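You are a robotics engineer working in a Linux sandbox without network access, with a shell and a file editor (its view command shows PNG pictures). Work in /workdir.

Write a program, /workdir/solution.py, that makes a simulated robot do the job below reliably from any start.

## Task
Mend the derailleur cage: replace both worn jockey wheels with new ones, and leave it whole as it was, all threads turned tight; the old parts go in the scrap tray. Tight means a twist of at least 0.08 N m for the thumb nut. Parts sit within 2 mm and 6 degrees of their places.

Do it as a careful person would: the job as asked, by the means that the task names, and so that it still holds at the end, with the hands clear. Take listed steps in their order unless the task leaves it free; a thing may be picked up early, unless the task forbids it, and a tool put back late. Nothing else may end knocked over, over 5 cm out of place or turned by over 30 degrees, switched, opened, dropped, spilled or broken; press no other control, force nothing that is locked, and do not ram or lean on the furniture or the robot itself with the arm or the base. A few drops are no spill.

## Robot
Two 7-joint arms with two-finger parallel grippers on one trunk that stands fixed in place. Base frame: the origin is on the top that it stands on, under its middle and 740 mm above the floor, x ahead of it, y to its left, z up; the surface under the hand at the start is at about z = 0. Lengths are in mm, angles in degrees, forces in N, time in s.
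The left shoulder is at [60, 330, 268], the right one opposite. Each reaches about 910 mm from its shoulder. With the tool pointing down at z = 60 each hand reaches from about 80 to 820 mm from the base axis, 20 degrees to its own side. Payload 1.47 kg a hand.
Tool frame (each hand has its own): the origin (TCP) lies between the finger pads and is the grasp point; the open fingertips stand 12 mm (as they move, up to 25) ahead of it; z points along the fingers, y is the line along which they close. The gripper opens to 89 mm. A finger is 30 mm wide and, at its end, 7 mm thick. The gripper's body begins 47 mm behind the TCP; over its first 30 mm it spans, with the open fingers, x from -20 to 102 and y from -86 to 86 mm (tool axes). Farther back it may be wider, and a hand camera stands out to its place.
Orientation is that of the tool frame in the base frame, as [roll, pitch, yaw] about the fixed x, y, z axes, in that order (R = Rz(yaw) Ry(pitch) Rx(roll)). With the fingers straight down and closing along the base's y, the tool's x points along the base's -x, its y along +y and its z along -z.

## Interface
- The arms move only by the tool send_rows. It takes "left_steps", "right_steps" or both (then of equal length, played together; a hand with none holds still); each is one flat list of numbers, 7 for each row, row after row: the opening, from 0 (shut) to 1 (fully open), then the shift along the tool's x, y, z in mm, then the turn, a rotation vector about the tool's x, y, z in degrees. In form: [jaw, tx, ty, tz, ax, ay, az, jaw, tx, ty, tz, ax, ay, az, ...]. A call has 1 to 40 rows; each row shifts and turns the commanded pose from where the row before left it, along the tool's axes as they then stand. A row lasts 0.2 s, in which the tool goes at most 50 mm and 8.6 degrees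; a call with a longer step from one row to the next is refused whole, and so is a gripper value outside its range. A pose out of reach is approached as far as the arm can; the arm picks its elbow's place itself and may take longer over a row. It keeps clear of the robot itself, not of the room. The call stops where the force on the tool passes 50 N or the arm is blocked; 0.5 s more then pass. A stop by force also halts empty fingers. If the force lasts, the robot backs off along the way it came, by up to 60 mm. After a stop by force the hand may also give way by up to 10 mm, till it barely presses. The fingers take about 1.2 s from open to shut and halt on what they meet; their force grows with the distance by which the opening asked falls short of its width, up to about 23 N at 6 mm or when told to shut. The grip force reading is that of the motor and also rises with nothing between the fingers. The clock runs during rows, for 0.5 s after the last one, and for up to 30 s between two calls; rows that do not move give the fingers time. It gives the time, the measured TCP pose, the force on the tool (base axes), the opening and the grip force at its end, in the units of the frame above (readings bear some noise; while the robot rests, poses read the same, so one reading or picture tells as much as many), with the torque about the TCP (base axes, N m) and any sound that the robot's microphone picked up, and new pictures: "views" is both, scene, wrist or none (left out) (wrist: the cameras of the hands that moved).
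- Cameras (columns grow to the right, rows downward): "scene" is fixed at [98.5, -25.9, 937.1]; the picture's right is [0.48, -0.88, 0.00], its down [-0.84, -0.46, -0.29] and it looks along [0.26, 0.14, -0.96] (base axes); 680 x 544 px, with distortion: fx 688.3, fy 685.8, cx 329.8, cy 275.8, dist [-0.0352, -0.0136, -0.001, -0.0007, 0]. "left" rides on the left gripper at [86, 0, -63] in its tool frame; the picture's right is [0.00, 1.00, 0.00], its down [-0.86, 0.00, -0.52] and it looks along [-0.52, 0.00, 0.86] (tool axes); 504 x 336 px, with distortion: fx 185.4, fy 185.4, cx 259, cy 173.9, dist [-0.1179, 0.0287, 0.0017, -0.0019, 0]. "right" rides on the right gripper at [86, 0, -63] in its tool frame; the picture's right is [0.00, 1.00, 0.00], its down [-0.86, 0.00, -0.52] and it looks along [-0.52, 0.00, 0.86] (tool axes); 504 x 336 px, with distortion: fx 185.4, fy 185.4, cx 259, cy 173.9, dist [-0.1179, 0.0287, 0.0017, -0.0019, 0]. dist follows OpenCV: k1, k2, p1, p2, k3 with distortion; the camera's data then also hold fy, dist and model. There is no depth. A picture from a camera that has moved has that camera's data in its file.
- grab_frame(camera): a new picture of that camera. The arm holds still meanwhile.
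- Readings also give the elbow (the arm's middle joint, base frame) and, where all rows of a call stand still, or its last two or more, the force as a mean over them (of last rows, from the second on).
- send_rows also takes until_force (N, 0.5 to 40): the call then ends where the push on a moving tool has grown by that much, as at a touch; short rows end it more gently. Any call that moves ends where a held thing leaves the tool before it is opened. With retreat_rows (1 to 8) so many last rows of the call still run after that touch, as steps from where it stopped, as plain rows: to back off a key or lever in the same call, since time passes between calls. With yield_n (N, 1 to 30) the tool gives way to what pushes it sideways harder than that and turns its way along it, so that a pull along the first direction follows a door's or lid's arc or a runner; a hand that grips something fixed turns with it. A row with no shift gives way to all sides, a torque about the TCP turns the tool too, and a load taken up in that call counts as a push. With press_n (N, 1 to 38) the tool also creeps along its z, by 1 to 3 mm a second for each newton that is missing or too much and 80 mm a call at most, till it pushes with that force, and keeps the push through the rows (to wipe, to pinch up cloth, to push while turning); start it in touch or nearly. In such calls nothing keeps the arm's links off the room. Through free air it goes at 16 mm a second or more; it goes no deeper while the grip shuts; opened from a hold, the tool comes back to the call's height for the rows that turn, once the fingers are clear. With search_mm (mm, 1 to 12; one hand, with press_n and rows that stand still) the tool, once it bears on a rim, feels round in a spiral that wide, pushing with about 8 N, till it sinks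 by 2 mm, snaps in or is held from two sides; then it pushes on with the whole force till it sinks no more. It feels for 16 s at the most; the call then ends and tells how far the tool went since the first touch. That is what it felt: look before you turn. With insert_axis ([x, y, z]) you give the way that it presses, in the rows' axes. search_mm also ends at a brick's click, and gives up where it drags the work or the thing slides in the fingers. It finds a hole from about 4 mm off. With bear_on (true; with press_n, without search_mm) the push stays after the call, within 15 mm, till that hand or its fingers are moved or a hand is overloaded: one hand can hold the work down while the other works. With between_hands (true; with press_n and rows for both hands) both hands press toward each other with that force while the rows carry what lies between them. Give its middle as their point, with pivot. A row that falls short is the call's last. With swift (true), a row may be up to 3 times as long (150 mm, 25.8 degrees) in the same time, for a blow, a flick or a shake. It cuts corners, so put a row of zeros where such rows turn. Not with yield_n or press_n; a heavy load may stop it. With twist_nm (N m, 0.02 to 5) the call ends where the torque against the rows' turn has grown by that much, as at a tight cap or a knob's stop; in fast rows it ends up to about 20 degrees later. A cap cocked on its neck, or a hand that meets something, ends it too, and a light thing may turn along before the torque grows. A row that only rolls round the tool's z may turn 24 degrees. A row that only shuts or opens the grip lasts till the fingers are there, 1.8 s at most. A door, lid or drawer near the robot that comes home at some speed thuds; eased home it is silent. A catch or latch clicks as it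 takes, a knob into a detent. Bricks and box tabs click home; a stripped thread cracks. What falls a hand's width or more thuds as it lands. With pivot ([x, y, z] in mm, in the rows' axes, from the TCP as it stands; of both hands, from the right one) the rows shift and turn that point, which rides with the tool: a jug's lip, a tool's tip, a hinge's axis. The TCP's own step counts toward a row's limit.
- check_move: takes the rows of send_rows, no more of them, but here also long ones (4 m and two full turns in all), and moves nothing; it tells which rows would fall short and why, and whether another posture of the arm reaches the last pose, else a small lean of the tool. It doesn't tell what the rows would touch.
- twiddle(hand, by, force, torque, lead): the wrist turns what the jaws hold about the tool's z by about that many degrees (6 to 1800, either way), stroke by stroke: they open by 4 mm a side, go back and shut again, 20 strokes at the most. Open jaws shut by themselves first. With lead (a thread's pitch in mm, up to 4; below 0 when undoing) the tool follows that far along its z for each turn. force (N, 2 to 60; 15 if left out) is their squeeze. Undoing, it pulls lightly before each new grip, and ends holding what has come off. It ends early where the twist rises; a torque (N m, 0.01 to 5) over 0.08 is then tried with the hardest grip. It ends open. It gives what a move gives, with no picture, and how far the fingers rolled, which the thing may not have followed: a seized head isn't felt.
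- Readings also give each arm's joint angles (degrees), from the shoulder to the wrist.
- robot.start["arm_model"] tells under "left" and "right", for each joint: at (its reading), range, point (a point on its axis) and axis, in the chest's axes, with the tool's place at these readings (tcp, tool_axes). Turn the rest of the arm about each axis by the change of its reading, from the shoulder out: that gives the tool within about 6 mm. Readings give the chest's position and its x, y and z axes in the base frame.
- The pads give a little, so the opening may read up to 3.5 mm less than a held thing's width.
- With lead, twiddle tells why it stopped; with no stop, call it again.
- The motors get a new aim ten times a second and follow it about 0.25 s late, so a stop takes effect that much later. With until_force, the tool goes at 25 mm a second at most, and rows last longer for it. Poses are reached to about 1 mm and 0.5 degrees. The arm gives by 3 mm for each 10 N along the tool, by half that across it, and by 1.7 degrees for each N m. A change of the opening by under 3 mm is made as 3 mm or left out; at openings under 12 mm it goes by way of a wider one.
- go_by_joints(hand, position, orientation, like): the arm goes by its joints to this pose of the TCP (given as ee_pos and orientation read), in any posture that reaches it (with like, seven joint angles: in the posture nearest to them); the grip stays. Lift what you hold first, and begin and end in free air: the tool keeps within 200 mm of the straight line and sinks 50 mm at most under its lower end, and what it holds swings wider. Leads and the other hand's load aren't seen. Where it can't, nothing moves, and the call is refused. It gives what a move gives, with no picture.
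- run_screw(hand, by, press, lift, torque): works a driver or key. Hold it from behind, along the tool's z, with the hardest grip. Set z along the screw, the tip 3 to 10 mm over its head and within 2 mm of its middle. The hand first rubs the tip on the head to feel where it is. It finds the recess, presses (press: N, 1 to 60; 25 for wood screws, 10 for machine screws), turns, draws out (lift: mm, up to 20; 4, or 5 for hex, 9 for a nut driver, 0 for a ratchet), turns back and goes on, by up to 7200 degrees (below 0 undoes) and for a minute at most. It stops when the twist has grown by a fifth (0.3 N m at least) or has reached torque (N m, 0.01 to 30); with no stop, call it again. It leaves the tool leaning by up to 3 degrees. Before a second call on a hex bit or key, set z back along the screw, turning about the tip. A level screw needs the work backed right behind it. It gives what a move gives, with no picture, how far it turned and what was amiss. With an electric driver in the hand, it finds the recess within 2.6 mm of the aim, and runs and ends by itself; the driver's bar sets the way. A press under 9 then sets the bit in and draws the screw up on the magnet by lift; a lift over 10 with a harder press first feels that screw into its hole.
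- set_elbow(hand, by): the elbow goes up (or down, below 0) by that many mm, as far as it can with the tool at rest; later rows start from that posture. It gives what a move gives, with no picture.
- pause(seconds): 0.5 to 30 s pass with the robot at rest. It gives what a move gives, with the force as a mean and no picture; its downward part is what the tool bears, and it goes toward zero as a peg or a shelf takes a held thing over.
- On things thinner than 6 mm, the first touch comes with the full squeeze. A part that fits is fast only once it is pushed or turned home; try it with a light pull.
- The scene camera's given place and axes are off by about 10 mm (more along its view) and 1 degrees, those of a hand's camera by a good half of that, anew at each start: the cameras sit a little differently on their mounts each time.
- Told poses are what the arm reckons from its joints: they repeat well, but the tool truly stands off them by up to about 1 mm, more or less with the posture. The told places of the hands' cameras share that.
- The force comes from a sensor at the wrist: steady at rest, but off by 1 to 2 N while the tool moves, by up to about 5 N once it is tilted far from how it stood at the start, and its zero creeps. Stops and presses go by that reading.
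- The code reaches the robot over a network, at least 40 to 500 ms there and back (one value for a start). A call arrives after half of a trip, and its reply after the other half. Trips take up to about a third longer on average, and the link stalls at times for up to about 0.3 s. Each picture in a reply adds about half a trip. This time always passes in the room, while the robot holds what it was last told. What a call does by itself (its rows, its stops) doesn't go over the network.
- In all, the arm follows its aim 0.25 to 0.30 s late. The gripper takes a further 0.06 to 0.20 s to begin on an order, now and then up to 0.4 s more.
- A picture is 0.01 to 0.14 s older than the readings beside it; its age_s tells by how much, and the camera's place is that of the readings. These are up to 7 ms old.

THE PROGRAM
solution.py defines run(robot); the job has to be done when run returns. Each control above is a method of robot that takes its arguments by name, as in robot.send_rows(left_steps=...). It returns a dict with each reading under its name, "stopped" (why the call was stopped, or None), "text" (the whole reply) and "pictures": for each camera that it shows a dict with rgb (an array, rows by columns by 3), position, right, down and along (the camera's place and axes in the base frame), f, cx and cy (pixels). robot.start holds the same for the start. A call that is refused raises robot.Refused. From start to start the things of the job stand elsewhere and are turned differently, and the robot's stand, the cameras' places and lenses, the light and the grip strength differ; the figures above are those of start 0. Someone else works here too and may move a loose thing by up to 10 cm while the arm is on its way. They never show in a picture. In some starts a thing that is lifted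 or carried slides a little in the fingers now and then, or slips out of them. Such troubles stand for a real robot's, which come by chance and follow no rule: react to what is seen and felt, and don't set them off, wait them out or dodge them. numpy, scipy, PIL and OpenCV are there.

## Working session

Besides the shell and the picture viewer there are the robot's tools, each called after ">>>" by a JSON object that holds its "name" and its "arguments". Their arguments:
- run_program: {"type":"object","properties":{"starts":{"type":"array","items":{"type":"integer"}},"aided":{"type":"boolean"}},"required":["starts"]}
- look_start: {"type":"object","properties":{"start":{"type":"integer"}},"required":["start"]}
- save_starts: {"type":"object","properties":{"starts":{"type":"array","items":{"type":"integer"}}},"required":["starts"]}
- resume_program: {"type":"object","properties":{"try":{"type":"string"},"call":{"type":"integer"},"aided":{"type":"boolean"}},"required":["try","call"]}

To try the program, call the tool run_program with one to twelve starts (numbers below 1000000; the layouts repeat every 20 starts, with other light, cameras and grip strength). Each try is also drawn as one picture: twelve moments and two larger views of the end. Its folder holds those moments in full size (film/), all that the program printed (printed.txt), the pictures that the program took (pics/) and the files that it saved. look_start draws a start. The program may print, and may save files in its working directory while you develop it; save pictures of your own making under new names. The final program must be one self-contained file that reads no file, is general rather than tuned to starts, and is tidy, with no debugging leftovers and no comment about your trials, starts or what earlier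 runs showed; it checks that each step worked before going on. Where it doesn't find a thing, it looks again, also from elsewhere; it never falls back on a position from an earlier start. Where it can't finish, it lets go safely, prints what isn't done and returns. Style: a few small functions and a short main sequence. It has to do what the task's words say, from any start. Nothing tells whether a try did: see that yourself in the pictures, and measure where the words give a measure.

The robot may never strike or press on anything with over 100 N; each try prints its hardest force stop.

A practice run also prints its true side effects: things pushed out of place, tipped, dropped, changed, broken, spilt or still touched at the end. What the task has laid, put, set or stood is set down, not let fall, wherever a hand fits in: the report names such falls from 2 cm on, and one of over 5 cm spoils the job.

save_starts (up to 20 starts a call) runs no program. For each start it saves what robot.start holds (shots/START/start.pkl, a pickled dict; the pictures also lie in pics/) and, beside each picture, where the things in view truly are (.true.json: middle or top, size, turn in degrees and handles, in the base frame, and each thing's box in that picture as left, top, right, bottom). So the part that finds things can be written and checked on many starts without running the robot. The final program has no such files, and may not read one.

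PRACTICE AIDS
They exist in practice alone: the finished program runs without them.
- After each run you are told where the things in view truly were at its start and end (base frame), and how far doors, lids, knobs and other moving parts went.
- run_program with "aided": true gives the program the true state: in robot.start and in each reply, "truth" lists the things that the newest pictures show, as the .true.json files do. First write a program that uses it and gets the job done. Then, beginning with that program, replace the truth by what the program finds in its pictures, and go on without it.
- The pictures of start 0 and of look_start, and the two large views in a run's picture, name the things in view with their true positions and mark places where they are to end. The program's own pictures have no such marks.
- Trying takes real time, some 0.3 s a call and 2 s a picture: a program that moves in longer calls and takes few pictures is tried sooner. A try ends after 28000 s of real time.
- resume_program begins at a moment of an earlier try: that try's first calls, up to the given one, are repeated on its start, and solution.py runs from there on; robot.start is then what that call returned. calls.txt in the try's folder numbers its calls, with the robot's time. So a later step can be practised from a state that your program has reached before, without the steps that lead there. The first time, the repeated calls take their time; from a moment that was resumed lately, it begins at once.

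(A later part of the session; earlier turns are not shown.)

>>> {"name": "run_program", "arguments": {"starts": [26,27,28,29,30,31,32,33,34,35,37,42], "aided": true}}

```text
start 26: the program ran to its end; ended at 1228 s after 356 calls; force stops 0; side effects: none; picture: runs/023_start26/film.png
truly, at the start (base frame, mm): new jockey wheel middle [238.0, 155.0, 15.0], turned -90.0 degrees; new jockey wheel middle [238.0, 70.0, 15.0], turned -90.0 degrees; cage plate middle [330.0, 110.0, 52.0], turned -90.0 degrees; thumb nut middle [330.0, 145.0, 59.0], turned -90.0 degrees; thumb nut middle [330.0, 75.0, 59.0], turned -90.0 degrees; worn jockey wheel middle [330.0, 145.0, 44.0], turned -90.0 degrees; worn jockey wheel middle [330.0, 75.0, 44.0], turned -90.0 degrees; scrap tray top [295.0, -118.0, 3.0], turned -90.0 degrees; scrap tray middle [295.0, -118.0, 11.0], turned -90.0 degrees; side lens middle [310.0, -235.0, 15.0], turned -90.0 degrees; lamp lens middle [405.0, -275.0, 15.0], turned -90.0 degrees; side lens middle [310.0, -285.0, 15.0], turned -90.0 degrees; leaflet middle [622.0, 71.0, 133.0], turned -91.0 degrees; circuit board middle [222.0, -282.0, 18.0], turned -90.0 degrees; lamp shell middle [330.0, -410.0, 12.0], turned -90.0 degrees; leaflet middle [589.0, -410.0, 133.0], turned -90.0 degrees
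truly, at the end (base frame, mm): new jockey wheel middle [330.0, 145.0, 44.0], turned -90.0 degrees; new jockey wheel middle [330.0, 75.0, 44.0], turned -91.0 degrees; cage plate middle [330.0, 110.0, 52.0], turned -90.0 degrees; thumb nut middle [330.0, 145.0, 59.0], turned -108.0 degrees; thumb nut middle [330.0, 75.0, 59.0], turned -103.0 degrees; worn jockey wheel middle [323.0, -118.0, 7.0], turned 0.0 degrees; worn jockey wheel middle [266.0, -118.0, 7.0], turned -1.0 degrees; scrap tray top [295.0, -118.0, 3.0], turned -90.0 degrees; leaflet middle [622.0, 71.0, 133.0], turned -91.0 degrees; scrap tray middle [295.0, -118.0, 11.0], turned -90.0 degrees; leaflet middle [399.0, 700.0, 133.0], turned -90.0 degrees; sixteen-tooth cog middle [168.0, 510.0, 21.0], turned -90.0 degrees; seventeen-tooth cog middle [235.0, 612.0, 21.0], turned -90.0 degrees; lockring middle [242.0, 700.0, 14.0], turned -90.0 degrees; twelve-tooth cog middle [58.0, 502.0, 21.0], turned -90.0 degrees; thirteen-tooth cog middle [62.0, 597.0, 21.0], turned -90.0 degrees
The cage is mended.
clock 1228 cpu 56 calls 356

start 27: the program ran to its end; ended at 1340 s after 357 calls; force stops 0; side effects: none; picture: runs/023_start27/film.png
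truly, at the start (base frame, mm): new jockey wheel middle [238.0, 205.0, 15.0], turned -90.0 degrees; new jockey wheel middle [238.0, 120.0, 15.0], turned -90.0 degrees; cage plate middle [330.0, 160.0, 52.0], turned -90.0 degrees; thumb nut middle [330.0, 195.0, 59.0], turned -90.0 degrees; thumb nut middle [330.0, 125.0, 59.0], turned -90.0 degrees; worn jockey wheel middle [330.0, 195.0, 44.0], turned -90.0 degrees; worn jockey wheel middle [330.0, 125.0, 44.0], turned -90.0 degrees; scrap tray top [295.0, -68.0, 3.0], turned -90.0 degrees; leaflet middle [623.0, 151.0, 133.0], turned -90.0 degrees; lamp lens middle [405.0, -225.0, 15.0], turned -90.0 degrees; scrap tray middle [295.0, -68.0, 11.0], turned -90.0 degrees; side lens middle [310.0, -185.0, 15.0], turned -90.0 degrees; leaflet middle [589.0, -360.0, 133.0], turned -90.0 degrees; leaflet middle [399.0, 750.0, 133.0], turned -90.0 degrees; side lens middle [310.0, -235.0, 15.0], turned -90.0 degrees; seventeen-tooth cog middle [235.0, 662.0, 21.0], turned -90.0 degrees
truly, at the end (base frame, mm): new jockey wheel middle [330.0, 195.0, 44.0], turned -91.0 degrees; new jockey wheel middle [330.0, 125.0, 44.0], turned -90.0 degrees; cage plate middle [330.0, 160.0, 52.0], turned -90.0 degrees; thumb nut middle [330.0, 195.0, 59.0], turned -122.0 degrees; thumb nut middle [330.0, 125.0, 59.0], turned -122.0 degrees; worn jockey wheel middle [324.0, -67.0, 7.0], turned -1.0 degrees; worn jockey wheel middle [264.0, -68.0, 7.0], turned 0.0 degrees; scrap tray top [295.0, -68.0, 3.0], turned -90.0 degrees; leaflet middle [623.0, 151.0, 133.0], turned -90.0 degrees; scrap tray middle [295.0, -68.0, 11.0], turned -90.0 degrees; sixteen-tooth cog middle [168.0, 560.0, 21.0], turned -90.0 degrees; seventeen-tooth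 cog middle [235.0, 662.0, 21.0], turned -90.0 degrees; leaflet middle [399.0, 750.0, 133.0], turned -90.0 degrees; lockring middle [242.0, 750.0, 14.0], turned -90.0 degrees
The cage is mended.
clock 1340 cpu 56 calls 356

start 28: the program ran to its end; ended at 1267 s after 359 calls; force stops 0; side effects: none; picture: runs/023_start28/film.png
truly, at the start (base frame, mm): new jockey wheel middle [238.0, 155.0, 15.0], turned -90.0 degrees; new jockey wheel middle [238.0, 69.0, 15.0], turned -95.0 degrees; cage plate middle [330.0, 110.0, 52.0], turned -90.0 degrees; thumb nut middle [330.0, 145.0, 59.0], turned -90.0 degrees; thumb nut middle [330.0, 75.0, 59.0], turned -90.0 degrees; worn jockey wheel middle [330.0, 145.0, 44.0], turned -90.0 degrees; worn jockey wheel middle [330.0, 75.0, 44.0], turned -90.0 degrees; scrap tray top [295.0, -118.0, 3.0], turned -90.0 degrees; leaflet middle [615.0, 44.0, 133.0], turned -90.0 degrees; scrap tray middle [295.0, -118.0, 11.0], turned -90.0 degrees; lamp lens middle [405.0, -275.0, 15.0], turned -90.0 degrees; side lens middle [310.0, -235.0, 15.0], turned -90.0 degrees
truly, at the end (base frame, mm): new jockey wheel middle [330.0, 145.0, 44.0], turned -90.0 degrees; new jockey wheel middle [330.0, 75.0, 44.0], turned -96.0 degrees; cage plate middle [330.0, 110.0, 52.0], turned -90.0 degrees; thumb nut middle [330.0, 145.0, 59.0], turned -121.0 degrees; thumb nut middle [330.0, 75.0, 59.0], turned -122.0 degrees; worn jockey wheel middle [324.0, -117.0, 7.0], turned 2.0 degrees; worn jockey wheel middle [265.0, -118.0, 7.0], turned 10.0 degrees; scrap tray top [295.0, -118.0, 3.0], turned -90.0 degrees; leaflet middle [615.0, 44.0, 133.0], turned -90.0 degrees; scrap tray middle [295.0, -118.0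, 11.0], turned -90.0 degrees; sixteen-tooth cog middle [168.0, 510.0, 21.0], turned -90.0 degrees; leaflet middle [399.0, 700.0, 133.0], turned -90.0 degrees; seventeen-tooth cog middle [235.0, 612.0, 21.0], turned -90.0 degrees; lockring middle [242.0, 700.0, 14.0], turned -90.0 degrees
The cage is mended.
clock 1267 cpu 54 calls 359

start 29: the program ran to its end; ended at 1265 s after 356 calls; force stops 0; side effects: none; picture: runs/023_start29/film.png
truly, at the start (base frame, mm): new jockey wheel middle [238.0, 155.0, 15.0], turned -90.0 degrees; new jockey wheel middle [238.0, 70.0, 15.0], turned -90.0 degrees; cage plate middle [330.0, 110.0, 52.0], turned -90.0 degrees; thumb nut middle [330.0, 145.0, 59.0], turned -90.0 degrees; thumb nut middle [330.0, 75.0, 59.0], turned -90.0 degrees; worn jockey wheel middle [330.0, 145.0, 44.0], turned -90.0 degrees; worn jockey wheel middle [330.0, 75.0, 44.0], turned -90.0 degrees; scrap tray top [295.0, -118.0, 3.0], turned -90.0 degrees; scrap tray middle [295.0, -118.0, 11.0], turned -90.0 degrees; lamp lens middle [405.0, -275.0, 15.0], turned -90.0 degrees; side lens middle [310.0, -235.0, 15.0], turned -90.0 degrees; side lens middle [310.0, -285.0, 15.0], turned -90.0 degrees; leaflet middle [634.0, 175.0, 133.0], turned -90.0 degrees; leaflet middle [589.0, -410.0, 133.0], turned -90.0 degrees; circuit board middle [222.0, -282.0, 18.0], turned -90.0 degrees; lamp shell middle [330.0, -410.0, 12.0], turned -90.0 degrees
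truly, at the end (base frame, mm): new jockey wheel middle [330.0, 145.0, 44.0], turned -90.0 degrees; new jockey wheel middle [330.0, 75.0, 44.0], turned -90.0 degrees; cage plate middle [330.0, 110.0, 52.0], turned -90.0 degrees; thumb nut middle [330.0, 145.0, 59.0], turned -125.0 degrees; thumb nut middle [330.0, 75.0, 59.0], turned -122.0 degrees; worn jockey wheel middle [326.0, -118.0, 7.0], turned -1.0 degrees; worn jockey wheel middle [265.0, -118.0, 7.0], turned 0.0 degrees; scrap tray top [295.0, -118.0, 3.0], turned -90.0 degrees; leaflet middle [634.0, 175.0, 133.0], turned -90.0 degrees; scrap tray middle [295.0, -118.0, 11.0], turned -90.0 degrees; sixteen-tooth cog middle [168.0, 510.0, 21.0], turned -90.0 degrees; leaflet middle [399.0, 700.0, 133.0], turned -90.0 degrees; seventeen-tooth cog middle [235.0, 612.0, 21.0], turned -90.0 degrees; lockring middle [242.0, 700.0, 14.0], turned -90.0 degrees; thirteen-tooth cog middle [62.0, 597.0, 21.0], turned -90.0 degrees
The cage is mended.
clock 1265 cpu 55 calls 356

start 30: the program ran to its end; ended at 1290 s after 355 calls; force stops 0; side effects: none; picture: runs/023_start30/film.png
truly, at the start (base frame, mm): new jockey wheel middle [238.0, 155.0, 15.0], turned -90.0 degrees; new jockey wheel middle [238.0, 70.0, 15.0], turned -90.0 degrees; cage plate middle [330.0, 110.0, 52.0], turned -90.0 degrees; thumb nut middle [330.0, 145.0, 59.0], turned -90.0 degrees; thumb nut middle [330.0, 75.0, 59.0], turned -90.0 degrees; worn jockey wheel middle [330.0, 145.0, 44.0], turned -90.0 degrees; worn jockey wheel middle [330.0, 75.0, 44.0], turned -90.0 degrees; scrap tray top [295.0, -118.0, 3.0], turned -90.0 degrees; leaflet middle [621.0, 87.0, 133.0], turned -91.0 degrees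; lamp lens middle [405.0, -275.0, 15.0], turned -90.0 degrees; scrap tray middle [295.0, -118.0, 11.0], turned -90.0 degrees; side lens middle [310.0, -235.0, 15.0], turned -90.0 degrees; leaflet middle [589.0, -410.0, 133.0], turned -90.0 degrees; side lens middle [310.0, -285.0, 15.0], turned -90.0 degrees; sixteen-tooth cog middle [168.0, 510.0, 21.0], turned -90.0 degrees
truly, at the end (base frame, mm): new jockey wheel middle [330.0, 145.0, 44.0], turned -90.0 degrees; new jockey wheel middle [330.0, 75.0, 44.0], turned -90.0 degrees; cage plate middle [330.0, 110.0, 52.0], turned -90.0 degrees; thumb nut middle [330.0, 145.0, 59.0], turned -106.0 degrees; thumb nut middle [330.0, 75.0, 59.0], turned -105.0 degrees; worn jockey wheel middle [325.0, -118.0, 7.0], turned 0.0 degrees; worn jockey wheel middle [264.0, -117.0, 7.0], turned 0.0 degrees; scrap tray top [295.0, -118.0, 3.0], turned -90.0 degrees; leaflet middle [621.0, 87.0, 133.0], turned -91.0 degrees; scrap tray middle [295.0, -118.0, 11.0], turned -90.0 degrees; sixteen-tooth cog middle [168.0, 510.0, 21.0], turned -90.0 degrees; leaflet middle [399.0, 700.0, 133.0], turned -90.0 degrees; seventeen-tooth cog middle [235.0, 612.0, 21.0], turned -90.0 degrees; lockring middle [242.0, 700.0, 14.0], turned -90.0 degrees; thirteen-tooth cog middle [62.0, 597.0, 21.0], turned -90.0 degrees
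The cage is mended.
clock 1290 cpu 54 calls 355

start 31: the program ran to its end; ended at 1290 s after 360 calls; force stops 0; side effects: none; picture: runs/023_start31/film.png
truly, at the start (base frame, mm): new jockey wheel middle [238.0, 155.0, 15.0], turned -90.0 degrees; new jockey wheel middle [238.0, 70.0, 15.0], turned -90.0 degrees; cage plate middle [330.0, 110.0, 52.0], turned -90.0 degrees; thumb nut middle [330.0, 145.0, 59.0], turned -90.0 degrees; thumb nut middle [330.0, 75.0, 59.0], turned -90.0 degrees; worn jockey wheel middle [330.0, 145.0, 44.0], turned -90.0 degrees; worn jockey wheel middle [330.0, 75.0, 44.0], turned -90.0 degrees; scrap tray top [295.0, -118.0, 3.0], turned -90.0 degrees; scrap tray middle [295.0, -118.0, 11.0], turned -90.0 degrees; leaflet middle [618.0, 75.0, 133.0], turned -91.0 degrees; side lens middle [310.0, -235.0, 15.0], turned -90.0 degrees; lamp lens middle [405.0, -275.0, 15.0], turned -90.0 degrees; side lens middle [310.0, -285.0, 15.0], turned -90.0 degrees; circuit board middle [222.0, -282.0, 18.0], turned -90.0 degrees
truly, at the end (base frame, mm): new jockey wheel middle [330.0, 145.0, 44.0], turned -90.0 degrees; new jockey wheel middle [330.0, 75.0, 44.0], turned -89.0 degrees; cage plate middle [330.0, 110.0, 52.0], turned -90.0 degrees; thumb nut middle [330.0, 145.0, 59.0], turned -122.0 degrees; thumb nut middle [330.0, 75.0, 59.0], turned -122.0 degrees; worn jockey wheel middle [326.0, -116.0, 7.0], turned -2.0 degrees; worn jockey wheel middle [266.0, -116.0, 7.0], turned 1.0 degrees; scrap tray top [295.0, -117.0, 3.0], turned -90.0 degrees; leaflet middle [618.0, 75.0, 133.0], turned -91.0 degrees; scrap tray middle [295.0, -117.0, 11.0], turned -90.0 degrees; leaflet middle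 [398.0, 700.0, 133.0], turned -90.0 degrees; sixteen-tooth cog middle [168.0, 510.0, 21.0], turned -90.0 degrees; seventeen-tooth cog middle [235.0, 612.0, 21.0], turned -90.0 degrees; lockring middle [242.0, 700.0, 14.0], turned -90.0 degrees; twelve-tooth cog middle [58.0, 502.0, 21.0], turned -90.0 degrees; thirteen-tooth cog middle [62.0, 597.0, 21.0], turned -90.0 degrees
The cage is mended.
clock 1290 cpu 54 calls 360

start 32: the program ran to its end; ended at 1267 s after 378 calls; force stops 0; side effects: none; picture: runs/023_start32/film.png
truly, at the start (base frame, mm): bearing shield middle [330.0, 145.0, 49.0], turned -90.0 degrees; new jockey wheel middle [238.0, 155.0, 15.0], turned -90.0 degrees; new jockey wheel middle [238.0, 70.0, 15.0], turned -90.0 degrees; cage plate middle [330.0, 110.0, 52.0], turned -90.0 degrees; thumb nut middle [330.0, 145.0, 59.0], turned -90.0 degrees; thumb nut middle [330.0, 75.0, 59.0], turned -90.0 degrees; worn jockey wheel middle [330.0, 145.0, 44.0], turned -90.0 degrees; worn jockey wheel middle [330.0, 75.0, 44.0], turned -90.0 degrees; scrap tray top [295.0, -118.0, 3.0], turned -90.0 degrees; scrap tray middle [295.0, -118.0, 11.0], turned -90.0 degrees; leaflet middle [621.0, 33.0, 133.0], turned -92.0 degrees; side lens middle [310.0, -235.0, 15.0], turned -90.0 degrees; lamp lens middle [405.0, -275.0, 15.0], turned -90.0 degrees; side lens middle [310.0, -285.0, 15.0], turned -90.0 degrees; circuit board middle [222.0, -282.0, 18.0], turned -90.0 degrees; sixteen-tooth cog middle [168.0, 510.0, 21.0], turned -90.0 degrees
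truly, at the end (base frame, mm): bearing shield middle [330.0, 145.0, 49.0], turned -90.0 degrees; new jockey wheel middle [330.0, 145.0, 44.0], turned -90.0 degrees; new jockey wheel middle [330.0, 75.0, 44.0], turned -89.0 degrees; cage plate middle [330.0, 110.0, 52.0], turned -90.0 degrees; thumb nut middle [330.0, 145.0, 59.0], turned -122.0 degrees; thumb nut middle [330.0, 75.0, 59.0], turned -122.0 degrees; worn jockey wheel middle [325.0, -118.0, 7.0], turned 0.0 degrees; worn jockey wheel middle [265.0, -118.0, 7.0], turned 1.0 degrees; scrap tray top [295.0, -118.0, 3.0], turned -90.0 degrees; leaflet middle [621.0, 33.0, 133.0], turned -92.0 degrees; scrap tray middle [295.0, -118.0, 11.0], turned -90.0 degrees; leaflet middle [398.0, 700.0, 133.0], turned -90.0 degrees; sixteen-tooth cog middle [168.0, 510.0, 21.0], turned -90.0 degrees; seventeen-tooth cog middle [235.0, 612.0, 21.0], turned -90.0 degrees; lockring middle [242.0, 700.0, 14.0], turned -90.0 degrees
231   pick bearing shield False hang 18.7 w 30.8
The cage is mended.
clock 1267 cpu 58 calls 378

start 33: the program ran to its end; ended at 1299 s after 359 calls; force stops 0; side effects: none; picture: runs/023_start33/film.png
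truly, at the start (base frame, mm): new jockey wheel middle [238.0, 155.0, 15.0], turned -90.0 degrees; new jockey wheel middle [238.0, 70.0, 15.0], turned -90.0 degrees; cage plate middle [330.0, 110.0, 52.0], turned -90.0 degrees; thumb nut middle [330.0, 145.0, 59.0], turned -90.0 degrees; thumb nut middle [330.0, 75.0, 59.0], turned -90.0 degrees; worn jockey wheel middle [330.0, 145.0, 44.0], turned -90.0 degrees; worn jockey wheel middle [330.0, 75.0, 44.0], turned -90.0 degrees; scrap tray top [295.0, -118.0, 3.0], turned -90.0 degrees; leaflet middle [398.0, 700.0, 133.0], turned -90.0 degrees; scrap tray middle [295.0, -118.0, 11.0], turned -90.0 degrees; seventeen-tooth cog middle [235.0, 612.0, 21.0], turned -90.0 degrees; sixteen-tooth cog middle [168.0, 510.0, 21.0], turned -90.0 degrees; side lens middle [310.0, -235.0, 15.0], turned -90.0 degrees; side lens middle [310.0, -285.0, 15.0], turned -90.0 degrees; leaflet middle [626.0, 51.0, 133.0], turned -92.0 degrees; lamp lens middle [405.0, -275.0, 15.0], turned -90.0 degrees
truly, at the end (base frame, mm): new jockey wheel middle [330.0, 145.0, 44.0], turned -90.0 degrees; new jockey wheel middle [330.0, 75.0, 44.0], turned -90.0 degrees; cage plate middle [330.0, 110.0, 52.0], turned -90.0 degrees; thumb nut middle [330.0, 145.0, 59.0], turned -168.0 degrees; thumb nut middle [330.0, 75.0, 59.0], turned -179.0 degrees; worn jockey wheel middle [325.0, -117.0, 7.0], turned 0.0 degrees; worn jockey wheel middle [265.0, -117.0, 7.0], turned 0.0 degrees; scrap tray top [295.0, -118.0, 3.0], turned -90.0 degrees; leaflet middle [626.0, 51.0, 133.0], turned -92.0 degrees; scrap tray middle [295.0, -118.0, 11.0], turned -90.0 degrees; leaflet middle [398.0, 700.0, 133.0], turned -90.0 degrees; sixteen-tooth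 cog middle [168.0, 510.0, 21.0], turned -90.0 degrees; seventeen-tooth cog middle [235.0, 612.0, 21.0], turned -90.0 degrees; lockring middle [242.0, 700.0, 14.0], turned -90.0 degrees; thirteen-tooth cog middle [62.0, 597.0, 21.0], turned -90.0 degrees
The cage is mended.
clock 1298 cpu 57 calls 359

start 34: the program ran to its end; ended at 1236 s after 356 calls; force stops 0; side effects: none; picture: runs/023_start34/film.png
truly, at the start (base frame, mm): new jockey wheel middle [238.0, 155.0, 15.0], turned -90.0 degrees; new jockey wheel middle [238.0, 70.0, 15.0], turned -90.0 degrees; cage plate middle [330.0, 110.0, 52.0], turned -90.0 degrees; thumb nut middle [330.0, 145.0, 59.0], turned -90.0 degrees; thumb nut middle [330.0, 75.0, 59.0], turned -90.0 degrees; worn jockey wheel middle [330.0, 145.0, 44.0], turned -90.0 degrees; worn jockey wheel middle [330.0, 75.0, 44.0], turned -90.0 degrees; scrap tray top [295.0, -118.0, 3.0], turned -90.0 degrees; scrap tray middle [295.0, -118.0, 11.0], turned -90.0 degrees; side lens middle [310.0, -235.0, 15.0], turned -90.0 degrees; lamp lens middle [405.0, -275.0, 15.0], turned -90.0 degrees; leaflet middle [627.0, 54.0, 133.0], turned -88.0 degrees; side lens middle [310.0, -285.0, 15.0], turned -90.0 degrees; circuit board middle [222.0, -282.0, 18.0], turned -90.0 degrees; leaflet middle [589.0, -410.0, 133.0], turned -90.0 degrees
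truly, at the end (base frame, mm): new jockey wheel middle [330.0, 145.0, 44.0], turned -90.0 degrees; new jockey wheel middle [330.0, 75.0, 44.0], turned -89.0 degrees; cage plate middle [330.0, 110.0, 52.0], turned -90.0 degrees; thumb nut middle [330.0, 145.0, 59.0], turned -121.0 degrees; thumb nut middle [330.0, 75.0, 59.0], turned -122.0 degrees; worn jockey wheel middle [326.0, -118.0, 7.0], turned 1.0 degrees; worn jockey wheel middle [265.0, -118.0, 7.0], turned 0.0 degrees; scrap tray top [295.0, -118.0, 3.0], turned -90.0 degrees; leaflet middle [627.0, 54.0, 133.0], turned -88.0 degrees; scrap tray middle [295.0, -118.0, 11.0], turned -90.0 degrees; sixteen-tooth cog middle [168.0, 510.0, 21.0], turned -90.0 degrees; leaflet middle [399.0, 700.0, 133.0], turned -90.0 degrees; seventeen-tooth cog middle [235.0, 612.0, 21.0], turned -90.0 degrees; lockring middle [242.0, 700.0, 14.0], turned -90.0 degrees; twelve-tooth cog middle [58.0, 502.0, 21.0], turned -90.0 degrees; thirteen-tooth cog middle [62.0, 597.0, 21.0], turned -90.0 degrees
The cage is mended.
clock 1236 cpu 58 calls 356

start 35: the program ran to its end; ended at 1347 s after 358 calls; force stops 0; side effects: none; picture: runs/023_start35/film.png
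truly, at the start (base frame, mm): new jockey wheel middle [238.0, 155.0, 15.0], turned -90.0 degrees; new jockey wheel middle [238.0, 70.0, 15.0], turned -90.0 degrees; cage plate middle [330.0, 110.0, 52.0], turned -90.0 degrees; thumb nut middle [330.0, 145.0, 59.0], turned -90.0 degrees; thumb nut middle [330.0, 75.0, 59.0], turned -90.0 degrees; worn jockey wheel middle [330.0, 145.0, 44.0], turned -90.0 degrees; worn jockey wheel middle [330.0, 75.0, 44.0], turned -90.0 degrees; scrap tray top [295.0, -118.0, 3.0], turned -90.0 degrees; leaflet middle [628.0, 54.0, 133.0], turned -91.0 degrees; sixteen-tooth cog middle [168.0, 510.0, 21.0], turned -90.0 degrees; scrap tray middle [295.0, -118.0, 11.0], turned -90.0 degrees; lamp lens middle [405.0, -275.0, 15.0], turned -90.0 degrees; leaflet middle [398.0, 700.0, 133.0], turned -90.0 degrees; seventeen-tooth cog middle [235.0, 612.0, 21.0], turned -90.0 degrees; side lens middle [310.0, -235.0, 15.0], turned -90.0 degrees
truly, at the end (base frame, mm): new jockey wheel middle [330.0, 145.0, 44.0], turned -90.0 degrees; new jockey wheel middle [330.0, 75.0, 44.0], turned -90.0 degrees; cage plate middle [330.0, 110.0, 52.0], turned -90.0 degrees; thumb nut middle [330.0, 145.0, 59.0], turned -105.0 degrees; thumb nut middle [330.0, 75.0, 59.0], turned -106.0 degrees; worn jockey wheel middle [326.0, -119.0, 7.0], turned -1.0 degrees; worn jockey wheel middle [264.0, -117.0, 7.0], turned 0.0 degrees; scrap tray top [295.0, -118.0, 3.0], turned -90.0 degrees; leaflet middle [628.0, 54.0, 133.0], turned -91.0 degrees; scrap tray middle [295.0, -118.0, 11.0], turned -90.0 degrees; leaflet middle [398.0, 700.0, 133.0], turned -90.0 degrees; sixteen-tooth cog middle [168.0, 510.0, 21.0], turned -90.0 degrees; seventeen-tooth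 cog middle [235.0, 612.0, 21.0], turned -90.0 degrees; lockring middle [242.0, 700.0, 14.0], turned -90.0 degrees; twelve-tooth cog middle [58.0, 502.0, 21.0], turned -90.0 degrees; thirteen-tooth cog middle [62.0, 597.0, 21.0], turned -90.0 degrees
The cage is mended.
clock 1347 cpu 56 calls 358

start 37: the program ran to its end; ended at 1270 s after 358 calls; force stops 0; side effects: none; picture: runs/023_start37/film.png
truly, at the start (base frame, mm): new jockey wheel middle [238.0, 155.0, 15.0], turned -90.0 degrees; new jockey wheel middle [238.0, 70.0, 15.0], turned -90.0 degrees; cage plate middle [330.0, 110.0, 52.0], turned -90.0 degrees; thumb nut middle [330.0, 145.0, 59.0], turned -90.0 degrees; thumb nut middle [330.0, 75.0, 59.0], turned -90.0 degrees; worn jockey wheel middle [330.0, 145.0, 44.0], turned -90.0 degrees; worn jockey wheel middle [330.0, 75.0, 44.0], turned -90.0 degrees; scrap tray top [295.0, -118.0, 3.0], turned -90.0 degrees; scrap tray middle [295.0, -118.0, 11.0], turned -90.0 degrees; side lens middle [310.0, -235.0, 15.0], turned -90.0 degrees; leaflet middle [622.0, 95.0, 133.0], turned -89.0 degrees; lamp lens middle [405.0, -275.0, 15.0], turned -90.0 degrees; side lens middle [310.0, -285.0, 15.0], turned -90.0 degrees; circuit board middle [222.0, -282.0, 18.0], turned -90.0 degrees
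truly, at the end (base frame, mm): new jockey wheel middle [330.0, 145.0, 44.0], turned -90.0 degrees; new jockey wheel middle [330.0, 75.0, 44.0], turned -90.0 degrees; cage plate middle [330.0, 110.0, 52.0], turned -90.0 degrees; thumb nut middle [330.0, 145.0, 59.0], turned -81.0 degrees; thumb nut middle [330.0, 75.0, 59.0], turned -83.0 degrees; worn jockey wheel middle [323.0, -118.0, 7.0], turned 0.0 degrees; worn jockey wheel middle [264.0, -118.0, 7.0], turned 0.0 degrees; scrap tray top [295.0, -118.0, 3.0], turned -90.0 degrees; leaflet middle [622.0, 95.0, 133.0], turned -89.0 degrees; scrap tray middle [295.0, -118.0, 11.0], turned -90.0 degrees; sixteen-tooth cog middle [168.0, 510.0, 21.0], turned -90.0 degrees; leaflet middle [399.0, 700.0, 133.0], turned -90.0 degrees; seventeen-tooth cog middle [235.0, 612.0, 21.0], turned -90.0 degrees; lockring middle [242.0, 700.0, 14.0], turned -90.0 degrees; twelve-tooth cog middle [58.0, 502.0, 21.0], turned -90.0 degrees; thirteen-tooth cog middle [62.0, 597.0, 21.0], turned -90.0 degrees
The cage is mended.
clock 1270 cpu 57 calls 358

start 42: the program ran to its end; ended at 1240 s after 375 calls; force stops 0; side effects: none; picture: runs/023_start42/film.png
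truly, at the start (base frame, mm): new jockey wheel middle [238.0, 205.0, 15.0], turned -90.0 degrees; new jockey wheel middle [238.0, 120.0, 15.0], turned -90.0 degrees; cage plate middle [330.0, 160.0, 52.0], turned -90.0 degrees; thumb nut middle [330.0, 195.0, 59.0], turned -90.0 degrees; thumb nut middle [330.0, 125.0, 59.0], turned -90.0 degrees; worn jockey wheel middle [330.0, 195.0, 44.0], turned -90.0 degrees; worn jockey wheel middle [330.0, 125.0, 44.0], turned -90.0 degrees; scrap tray top [295.0, -68.0, 3.0], turned -90.0 degrees; leaflet middle [398.0, 750.0, 133.0], turned -90.0 degrees; seventeen-tooth cog middle [235.0, 662.0, 21.0], turned -90.0 degrees; scrap tray middle [295.0, -68.0, 11.0], turned -90.0 degrees; leaflet middle [625.0, 141.0, 133.0], turned -92.0 degrees; side lens middle [310.0, -185.0, 15.0], turned -90.0 degrees; lamp lens middle [405.0, -225.0, 15.0], turned -90.0 degrees; lockring middle [242.0, 750.0, 14.0], turned -90.0 degrees; side lens middle [310.0, -235.0, 15.0], turned -90.0 degrees
truly, at the end (base frame, mm): new jockey wheel middle [330.0, 195.0, 44.0], turned -90.0 degrees; new jockey wheel middle [330.0, 125.0, 44.0], turned -90.0 degrees; cage plate middle [330.0, 160.0, 52.0], turned -90.0 degrees; thumb nut middle [330.0, 195.0, 59.0], turned -122.0 degrees; thumb nut middle [330.0, 125.0, 59.0], turned -68.0 degrees; worn jockey wheel middle [323.0, -68.0, 7.0], turned -2.0 degrees; worn jockey wheel middle [264.0, -68.0, 7.0], turned 0.0 degrees; scrap tray top [295.0, -68.0, 3.0], turned -90.0 degrees; leaflet middle [625.0, 141.0, 133.0], turned -92.0 degrees; scrap tray middle [295.0, -68.0, 11.0], turned -90.0 degrees; seventeen-tooth cog middle [235.0, 662.0, 21.0], turned -90.0 degrees; leaflet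 middle [398.0, 750.0, 133.0], turned -90.0 degrees; lockring middle [242.0, 750.0, 14.0], turned -90.0 degrees
46   measure thumb nut guess [374.8  41.6   9. ] -> 1.01 [375.6  41.4   5.9   7.8  -8.8  -2.1] true ([376.0, 41.0, 9.0], -123.0, 0)
The cage is mended.
clock 1240 cpu 59 calls 375
```

```bash
cd /workdir; for s in 37 42 33 30 34; do echo == $s; grep -n "twid\|measure thumb\|search_mm" runs/023_start$s/moves.txt | tail -16 | sed 's/F \[[^]]*\]//; s/J3 [-0-9.]*//; s/guess \[[^]]*\]//' | cut -c1-250; done
```

```text
== 37
50:    57 twid {'by': -1200} [329.2 145.3  89.4] yaw 69.9  w 28.1  t 423.9 ['fingers rolled: -900.0', 'strokes: 6']
51:    58 twid {'by': -1200} [329.2 144.9  95.5] yaw 70.2  w 18.0  t 474.5 ['fingers rolled: -540.0', 'strokes: 4', 'stopped: it has come off its thread and is still held']
66:  measure thumb nut  -> 1.07 [271.1 201.5   8.4   0.    0.    3.2] true ([271.0, 202.0, 9.0], -98.0, 0)
238:    240 send {'search_mm': 3} [329.2  74.6  72.4] yaw -89.8  w 22.0  t 793.9 ['the right tool went since the first touch: [-0.5, -0.9, 0.2]', 'stopped in row 2 (right hand): it sank and bears again, or is held from two sides; the commanded pose i
291:  measure thumb nut  -> 1.06 [374.7  -9.6   8.7  -0.   -0.    4.3] true ([375.0, -9.0, 9.0], -90.0, 0)
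303:    302 twid {'by': 360} [329.6  75.5  85.4] yaw 90.0  w 28.1  t 915.8 ['fingers rolled: 360.0', 'strokes: 3']
311:  measure thumb nut  -> 0.86 [330.   74.8  62.8  -0.    0.    0.3] true ([330.0, 75.0, 63.0], -90.0, 0)
315:    314 twid {'by': 1800} [330.   75.   82.3] yaw 39.0  w 28.1  t 1002.9 ['fingers rolled: 1130.0', 'strokes: 7']
316:    315 twid {'by': 1800} [329.2  75.7  81.2] yaw -215.4  w 28.1  t 1060.5 ['fingers rolled: 643.0', 'strokes: 6', 'stopped: the twist at the wrist rose to the torque asked for']
322:  measure thumb nut  -> 0.91 [330.3  74.9  58.5  -0.    0.    5.3] true ([330.0, 75.0, 59.0], -83.0, 0)
326:  measure thumb nut  -> 1.08 [270.9 201.5   9.3   0.   -0.    2.6] true ([271.0, 202.0, 9.0], -98.0, 0)
338:    337 twid {'by': 360} [329.  145.4  84.7] yaw 90.0  w 28.1  t 1116.6 ['fingers rolled: 360.0', 'strokes: 3']
346:  measure thumb nut  -> 0.82 [330.3 145.   62.3  -0.    0.    1.7] true ([330.0, 145.0, 63.0], -90.0, 0)
350:    349 twid {'by': 1800} [329.8 145.4  81.4] yaw 49.8  w 28.1  t 1200.5 ['fingers rolled: 1120.0', 'strokes: 7']
351:    350 twid {'by': 1800} [329.5 145.2  79.6] yaw -213.7  w 28.1  t 1257.5 ['fingers rolled: 674.0', 'strokes: 6', 'stopped: the twist at the wrist rose to the torque asked for']
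357:  measure thumb nut  -> 0.89 [329.6 144.7  58.5  -0.    0.    0.8] true ([330.0, 145.0, 59.0], -81.0, 0)
== 42
232:    234 send {'search_mm': 3} [329.  195.5  59.5] yaw -89.2  w 48.9  t 740.9 ['the right tool went since the first touch: [0.0, -0.4, -18.5]', 'stopped in row 2 (right hand): it sank and bears again, or is held from two sides; the commanded pose 
254:    255 send {'search_mm': 3} [328.9 125.3  72.8] yaw -126.9  w 21.9  t 777.1 ['the right tool went since the first touch: [-1.1, -0.9, -13.1]', 'stopped in row 2 (right hand): it sank and bears again, or is held from two sides; the commanded pos
276:    276 send {'search_mm': 3} [329.  195.2  73.1] yaw -89.3  w 21.9  t 808.4 ['the right tool went since the first touch: [0.0, -0.7, -12.9]', 'stopped in row 2 (right hand): it sank and bears again, or is held from two sides; the commanded pose 
299:    298 send {'search_mm': 3} [329.3 160.   73.7] yaw -89.8  w 20.0  t 843.9 ['the right tool went since the first touch: [-0.1, -1.0, -9.0]', 'stopped in row 2 (right hand): it sank and bears again, or is held from two sides; the commanded pose 
309:  measure thumb nut  -> 1.03 [374.8  40.8   5.5   0.    0.   -3.7] true ([376.0, 40.0, 9.0], -74.0, 0)
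321:    319 twid {'by': 360} [329.4 125.9  85.7] yaw 90.2  w 27.5  t 894.2 ['fingers rolled: 360.0', 'strokes: 3']
329:  measure thumb nut  -> 0.73 [328.4 125.2  62.7   0.    0.   -2.2] true ([330.0, 125.0, 63.0], -75.0, 0)
333:    331 twid {'by': 1800} [329.4 125.9  83. ] yaw 50.1  w 27.5  t 977.6 ['fingers rolled: 1120.0', 'strokes: 7']
334:    332 twid {'by': 1800} [329.4 125.8  80.3] yaw -219.4  w 27.5  t 1034.7 ['fingers rolled: 668.0', 'strokes: 6', 'stopped: the twist at the wrist rose to the torque asked for']
340:  measure thumb nut  -> 0.88 [327.7 125.5  59.2   0.    0.   -2.4] true ([330.0, 125.0, 59.0], -68.0, 0)
344:  measure thumb nut  -> 0.97 [268.8 252.   10.    0.    0.   -4.6] true ([271.0, 252.0, 9.0], -129.0, 0)
356:    354 twid {'by': 360} [329.3 196.5  86. ] yaw 90.4  w 27.5  t 1087.3 ['fingers rolled: 360.0', 'strokes: 3']
364:  measure thumb nut  -> 0.85 [328.4 194.9  62.8   0.    0.   -0.6] true ([330.0, 195.0, 63.0], -121.0, 0)
368:    366 twid {'by': 1800} [329.4 195.9  81.5] yaw 60.5  w 27.5  t 1170.1 ['fingers rolled: 1110.0', 'strokes: 7']
369:    367 twid {'by': 1800} [329.3 195.9  80.9] yaw -212.0  w 27.5  t 1227.5 ['fingers rolled: 668.0', 'strokes: 6', 'stopped: the twist at the wrist rose to the torque asked for']
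375:  measure thumb nut  -> 0.86 [328.2 195.2  59.6   0.   -0.   -6.9] true ([330.0, 195.0, 59.0], -122.0, 0)
== 33
51:    58 twid {'by': -1200} [329.8 145.   93. ] yaw 69.7  w 17.9  t 467.2 ['fingers rolled: -540.0', 'strokes: 4', 'stopped: it has come off its thread and is still held']
66:  measure thumb nut  -> 1.06 [272.  202.7   9.3   0.    0.    0.7] true ([272.0, 202.0, 9.0], -179.0, 0)
197:    201 send {'search_mm': 3} [330.   74.6  61.4] yaw -89.9  w 48.8  t 730.4 ['the right tool went since the first touch: [-0.6, -1.3, -19.4]', 'stopped in row 2 (right hand): it sank and bears again, or is held from two sides; the commanded pose
239:    241 send {'search_mm': 3} [330.4  75.1  72.9] yaw -90.2  w 21.8  t 807.4 ['the right tool went since the first touch: [-0.6, -0.4, -12.8]', 'stopped in row 2 (right hand): it sank and bears again, or is held from two sides; the commanded pose
292:  measure thumb nut  -> 1.09 [375.4  -8.8   9.1  -0.    0.    1.8] true ([375.0, -9.0, 9.0], 179.0, 0)
304:    303 twid {'by': 360} [330.3  74.4  85.4] yaw 89.7  w 28.1  t 939.8 ['fingers rolled: 360.0', 'strokes: 3']
312:  measure thumb nut  -> 0.83 [330.2  75.7  62.5   0.    0.    2.2] true ([330.0, 75.0, 63.0], 179.0, 0)
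316:    315 twid {'by': 1800} [330.3  75.   82.2] yaw 39.4  w 28.1  t 1026.8 ['fingers rolled: 1130.0', 'strokes: 7']
317:    316 twid {'by': 1800} [330.1  75.2  79.4] yaw -212.1  w 28.1  t 1083.6 ['fingers rolled: 644.0', 'strokes: 6', 'stopped: the twist at the wrist rose to the torque asked for']
323:  measure thumb nut  -> 0.89 [329.9  75.4  59.2  -0.    0.   -3.4] true ([330.0, 75.0, 59.0], -179.0, 0)
327:  measure thumb nut  -> 1.08 [272.2 202.8   9.2   0.   -0.   -2.3] true ([272.0, 202.0, 9.0], -179.0, 0)
339:    338 twid {'by': 360} [330.5 144.9  86. ] yaw 90.0  w 27.7  t 1141.4 ['fingers rolled: 360.0', 'strokes: 3']
347:  measure thumb nut  -> 0.83 [330.1 145.7  63.1  -0.   -0.    1.2] true ([330.0, 145.0, 63.0], -172.0, 0)
351:    350 twid {'by': 1800} [330.2 144.6  83.1] yaw 49.1  w 27.7  t 1227.5 ['fingers rolled: 1120.0', 'strokes: 7']
352:    351 twid {'by': 1800} [330.1 145.1  82.7] yaw -215.7  w 26.9  t 1283.5 ['fingers rolled: 669.0', 'strokes: 6', 'stopped: the twist at the wrist rose to the torque asked for']
358:  measure thumb nut  -> 0.86 [330.  145.6  59.3  -0.    0.    6. ] true ([330.0, 145.0, 59.0], -168.0, 0)
== 30
47:    54 twid {'by': -1200} [330.  146.2  81.8] yaw 70.4  w 28.1  t 362.1 ['fingers rolled: -881.0', 'strokes: 7']
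48:    55 twid {'by': -1200} [329.9 145.2  83.5] yaw 70.7  w 28.1  t 435.0 ['fingers rolled: -900.0', 'strokes: 6']
49:    56 twid {'by': -1200} [330.1 145.   89.4] yaw 70.9  w 18.0  t 479.7 ['fingers rolled: -540.0', 'strokes: 4', 'stopped: it has come off its thread and is still held']
64:  measure thumb nut  -> 1.06 [270.6 201.8   8.5   0.    0.   -0.2] true ([271.0, 202.0, 9.0], -112.0, 0)
288:  measure thumb nut  -> 1.05 [374.9 -11.6   9.    0.   -0.   -0. ] true ([375.0, -11.0, 9.0], -105.0, 0)
300:    299 twid {'by': 360} [330.5  75.   86.2] yaw 90.1  w 28.1  t 936.4 ['fingers rolled: 360.0', 'strokes: 3']
308:  measure thumb nut  -> 0.85 [329.8  74.5  63.1  -0.    0.   -3. ] true ([330.0, 75.0, 63.0], -104.0, 0)
312:    311 twid {'by': 1800} [330.5  75.1  85.3] yaw 40.1  w 28.1  t 1022.6 ['fingers rolled: 1130.0', 'strokes: 7']
313:    312 twid {'by': 1800} [331.3  75.6  85.7] yaw -214.4  w 28.1  t 1079.5 ['fingers rolled: 645.0', 'strokes: 6', 'stopped: the twist at the wrist rose to the torque asked for']
319:  measure thumb nut  -> 0.86 [329.7  74.5  58.9   0.    0.    1.6] true ([330.0, 75.0, 59.0], -105.0, 0)
323:  measure thumb nut  -> 1.06 [271.1 201.8   7.9  -0.    0.    1.8] true ([271.0, 202.0, 9.0], -112.0, 0)
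335:    334 twid {'by': 360} [330.4 145.4  86.1] yaw 90.0  w 28.1  t 1136.5 ['fingers rolled: 360.0', 'strokes: 3']
343:  measure thumb nut  -> 0.80 [329.7 144.6  62.4   0.    0.    2.8] true ([330.0, 145.0, 63.0], -105.0, 0)
347:    346 twid {'by': 1800} [330.6 145.8  84.7] yaw 49.1  w 28.1  t 1220.2 ['fingers rolled: 1120.0', 'strokes: 7']
348:    347 twid {'by': 1800} [330.9 145.7  84.5] yaw -215.2  w 28.1  t 1276.4 ['fingers rolled: 671.0', 'strokes: 6', 'stopped: the twist at the wrist rose to the torque asked for']
354:  measure thumb nut  -> 0.85 [329.5 144.5  59.2  -0.    0.    3.1] true ([330.0, 145.0, 59.0], -106.0, 0)
== 34
48:    55 twid {'by': -1200} [330.3 145.1  85.6] yaw 70.4  w 27.6  t 408.2 ['fingers rolled: -900.0', 'strokes: 6']
49:    56 twid {'by': -1200} [329.4 145.1  91.6] yaw 70.5  w 17.7  t 452.5 ['fingers rolled: -540.0', 'strokes: 4', 'stopped: it has come off its thread and is still held']
64:  measure thumb nut  -> 1.00 [273.1 203.9   8.7  -0.    0.   -1.4] true ([273.0, 202.0, 9.0], -129.0, 0)
195:    199 send {'search_mm': 3} [330.4  74.3  60.2] yaw -89.8  w 48.8  t 700.0 ['the right tool went since the first touch: [-0.2, -0.7, 0.0]', 'stopped in row 2 (right hand): it sank and bears again, or is held from two sides; the commanded pose i
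289:  measure thumb nut  -> 1.01 [375.1  -8.1   8.8  -0.   -0.   -0.9] true ([374.0, -10.0, 9.0], -121.0, 0)
301:    300 twid {'by': 360} [330.4  75.5  86.1] yaw 89.8  w 27.6  t 888.2 ['fingers rolled: 360.0', 'strokes: 3']
309:  measure thumb nut  -> 0.76 [330.8  76.5  62.7   0.    0.   -1.1] true ([330.0, 75.0, 63.0], -121.0, 0)
313:    312 twid {'by': 1800} [330.3  75.   81.7] yaw 39.5  w 27.6  t 972.6 ['fingers rolled: 1130.0', 'strokes: 7']
314:    313 twid {'by': 1800} [330.   75.8  80.4] yaw -212.5  w 27.6  t 1029.2 ['fingers rolled: 644.0', 'strokes: 6', 'stopped: the twist at the wrist rose to the torque asked for']
320:  measure thumb nut  -> 0.84 [330.6  76.8  58.8   0.    0.   -1.8] true ([330.0, 75.0, 59.0], -122.0, 0)
324:  measure thumb nut  -> 1.05 [273.1 203.9   9.2  -0.    0.    4.2] true ([273.0, 202.0, 9.0], -129.0, 0)
336:    335 twid {'by': 360} [330.3 145.8  85.5] yaw 89.9  w 27.6  t 1082.8 ['fingers rolled: 360.0', 'strokes: 3']
344:  measure thumb nut  -> 0.80 [330.6 146.4  63.5   0.    0.   -2.4] true ([330.0, 145.0, 63.0], -122.0, 0)
348:    347 twid {'by': 1800} [330.2 144.4  83.4] yaw 49.5  w 27.6  t 1167.4 ['fingers rolled: 1120.0', 'strokes: 7']
349:    348 twid {'by': 1800} [330.  145.8  81.3] yaw -212.6  w 27.6  t 1223.2 ['fingers rolled: 670.0', 'strokes: 6', 'stopped: the twist at the wrist rose to the torque asked for']
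355:  measure thumb nut  -> 0.83 [330.4 146.4  59.4   0.    0.    2. ] true ([330.0, 145.0, 59.0], -121.0, 0)
```

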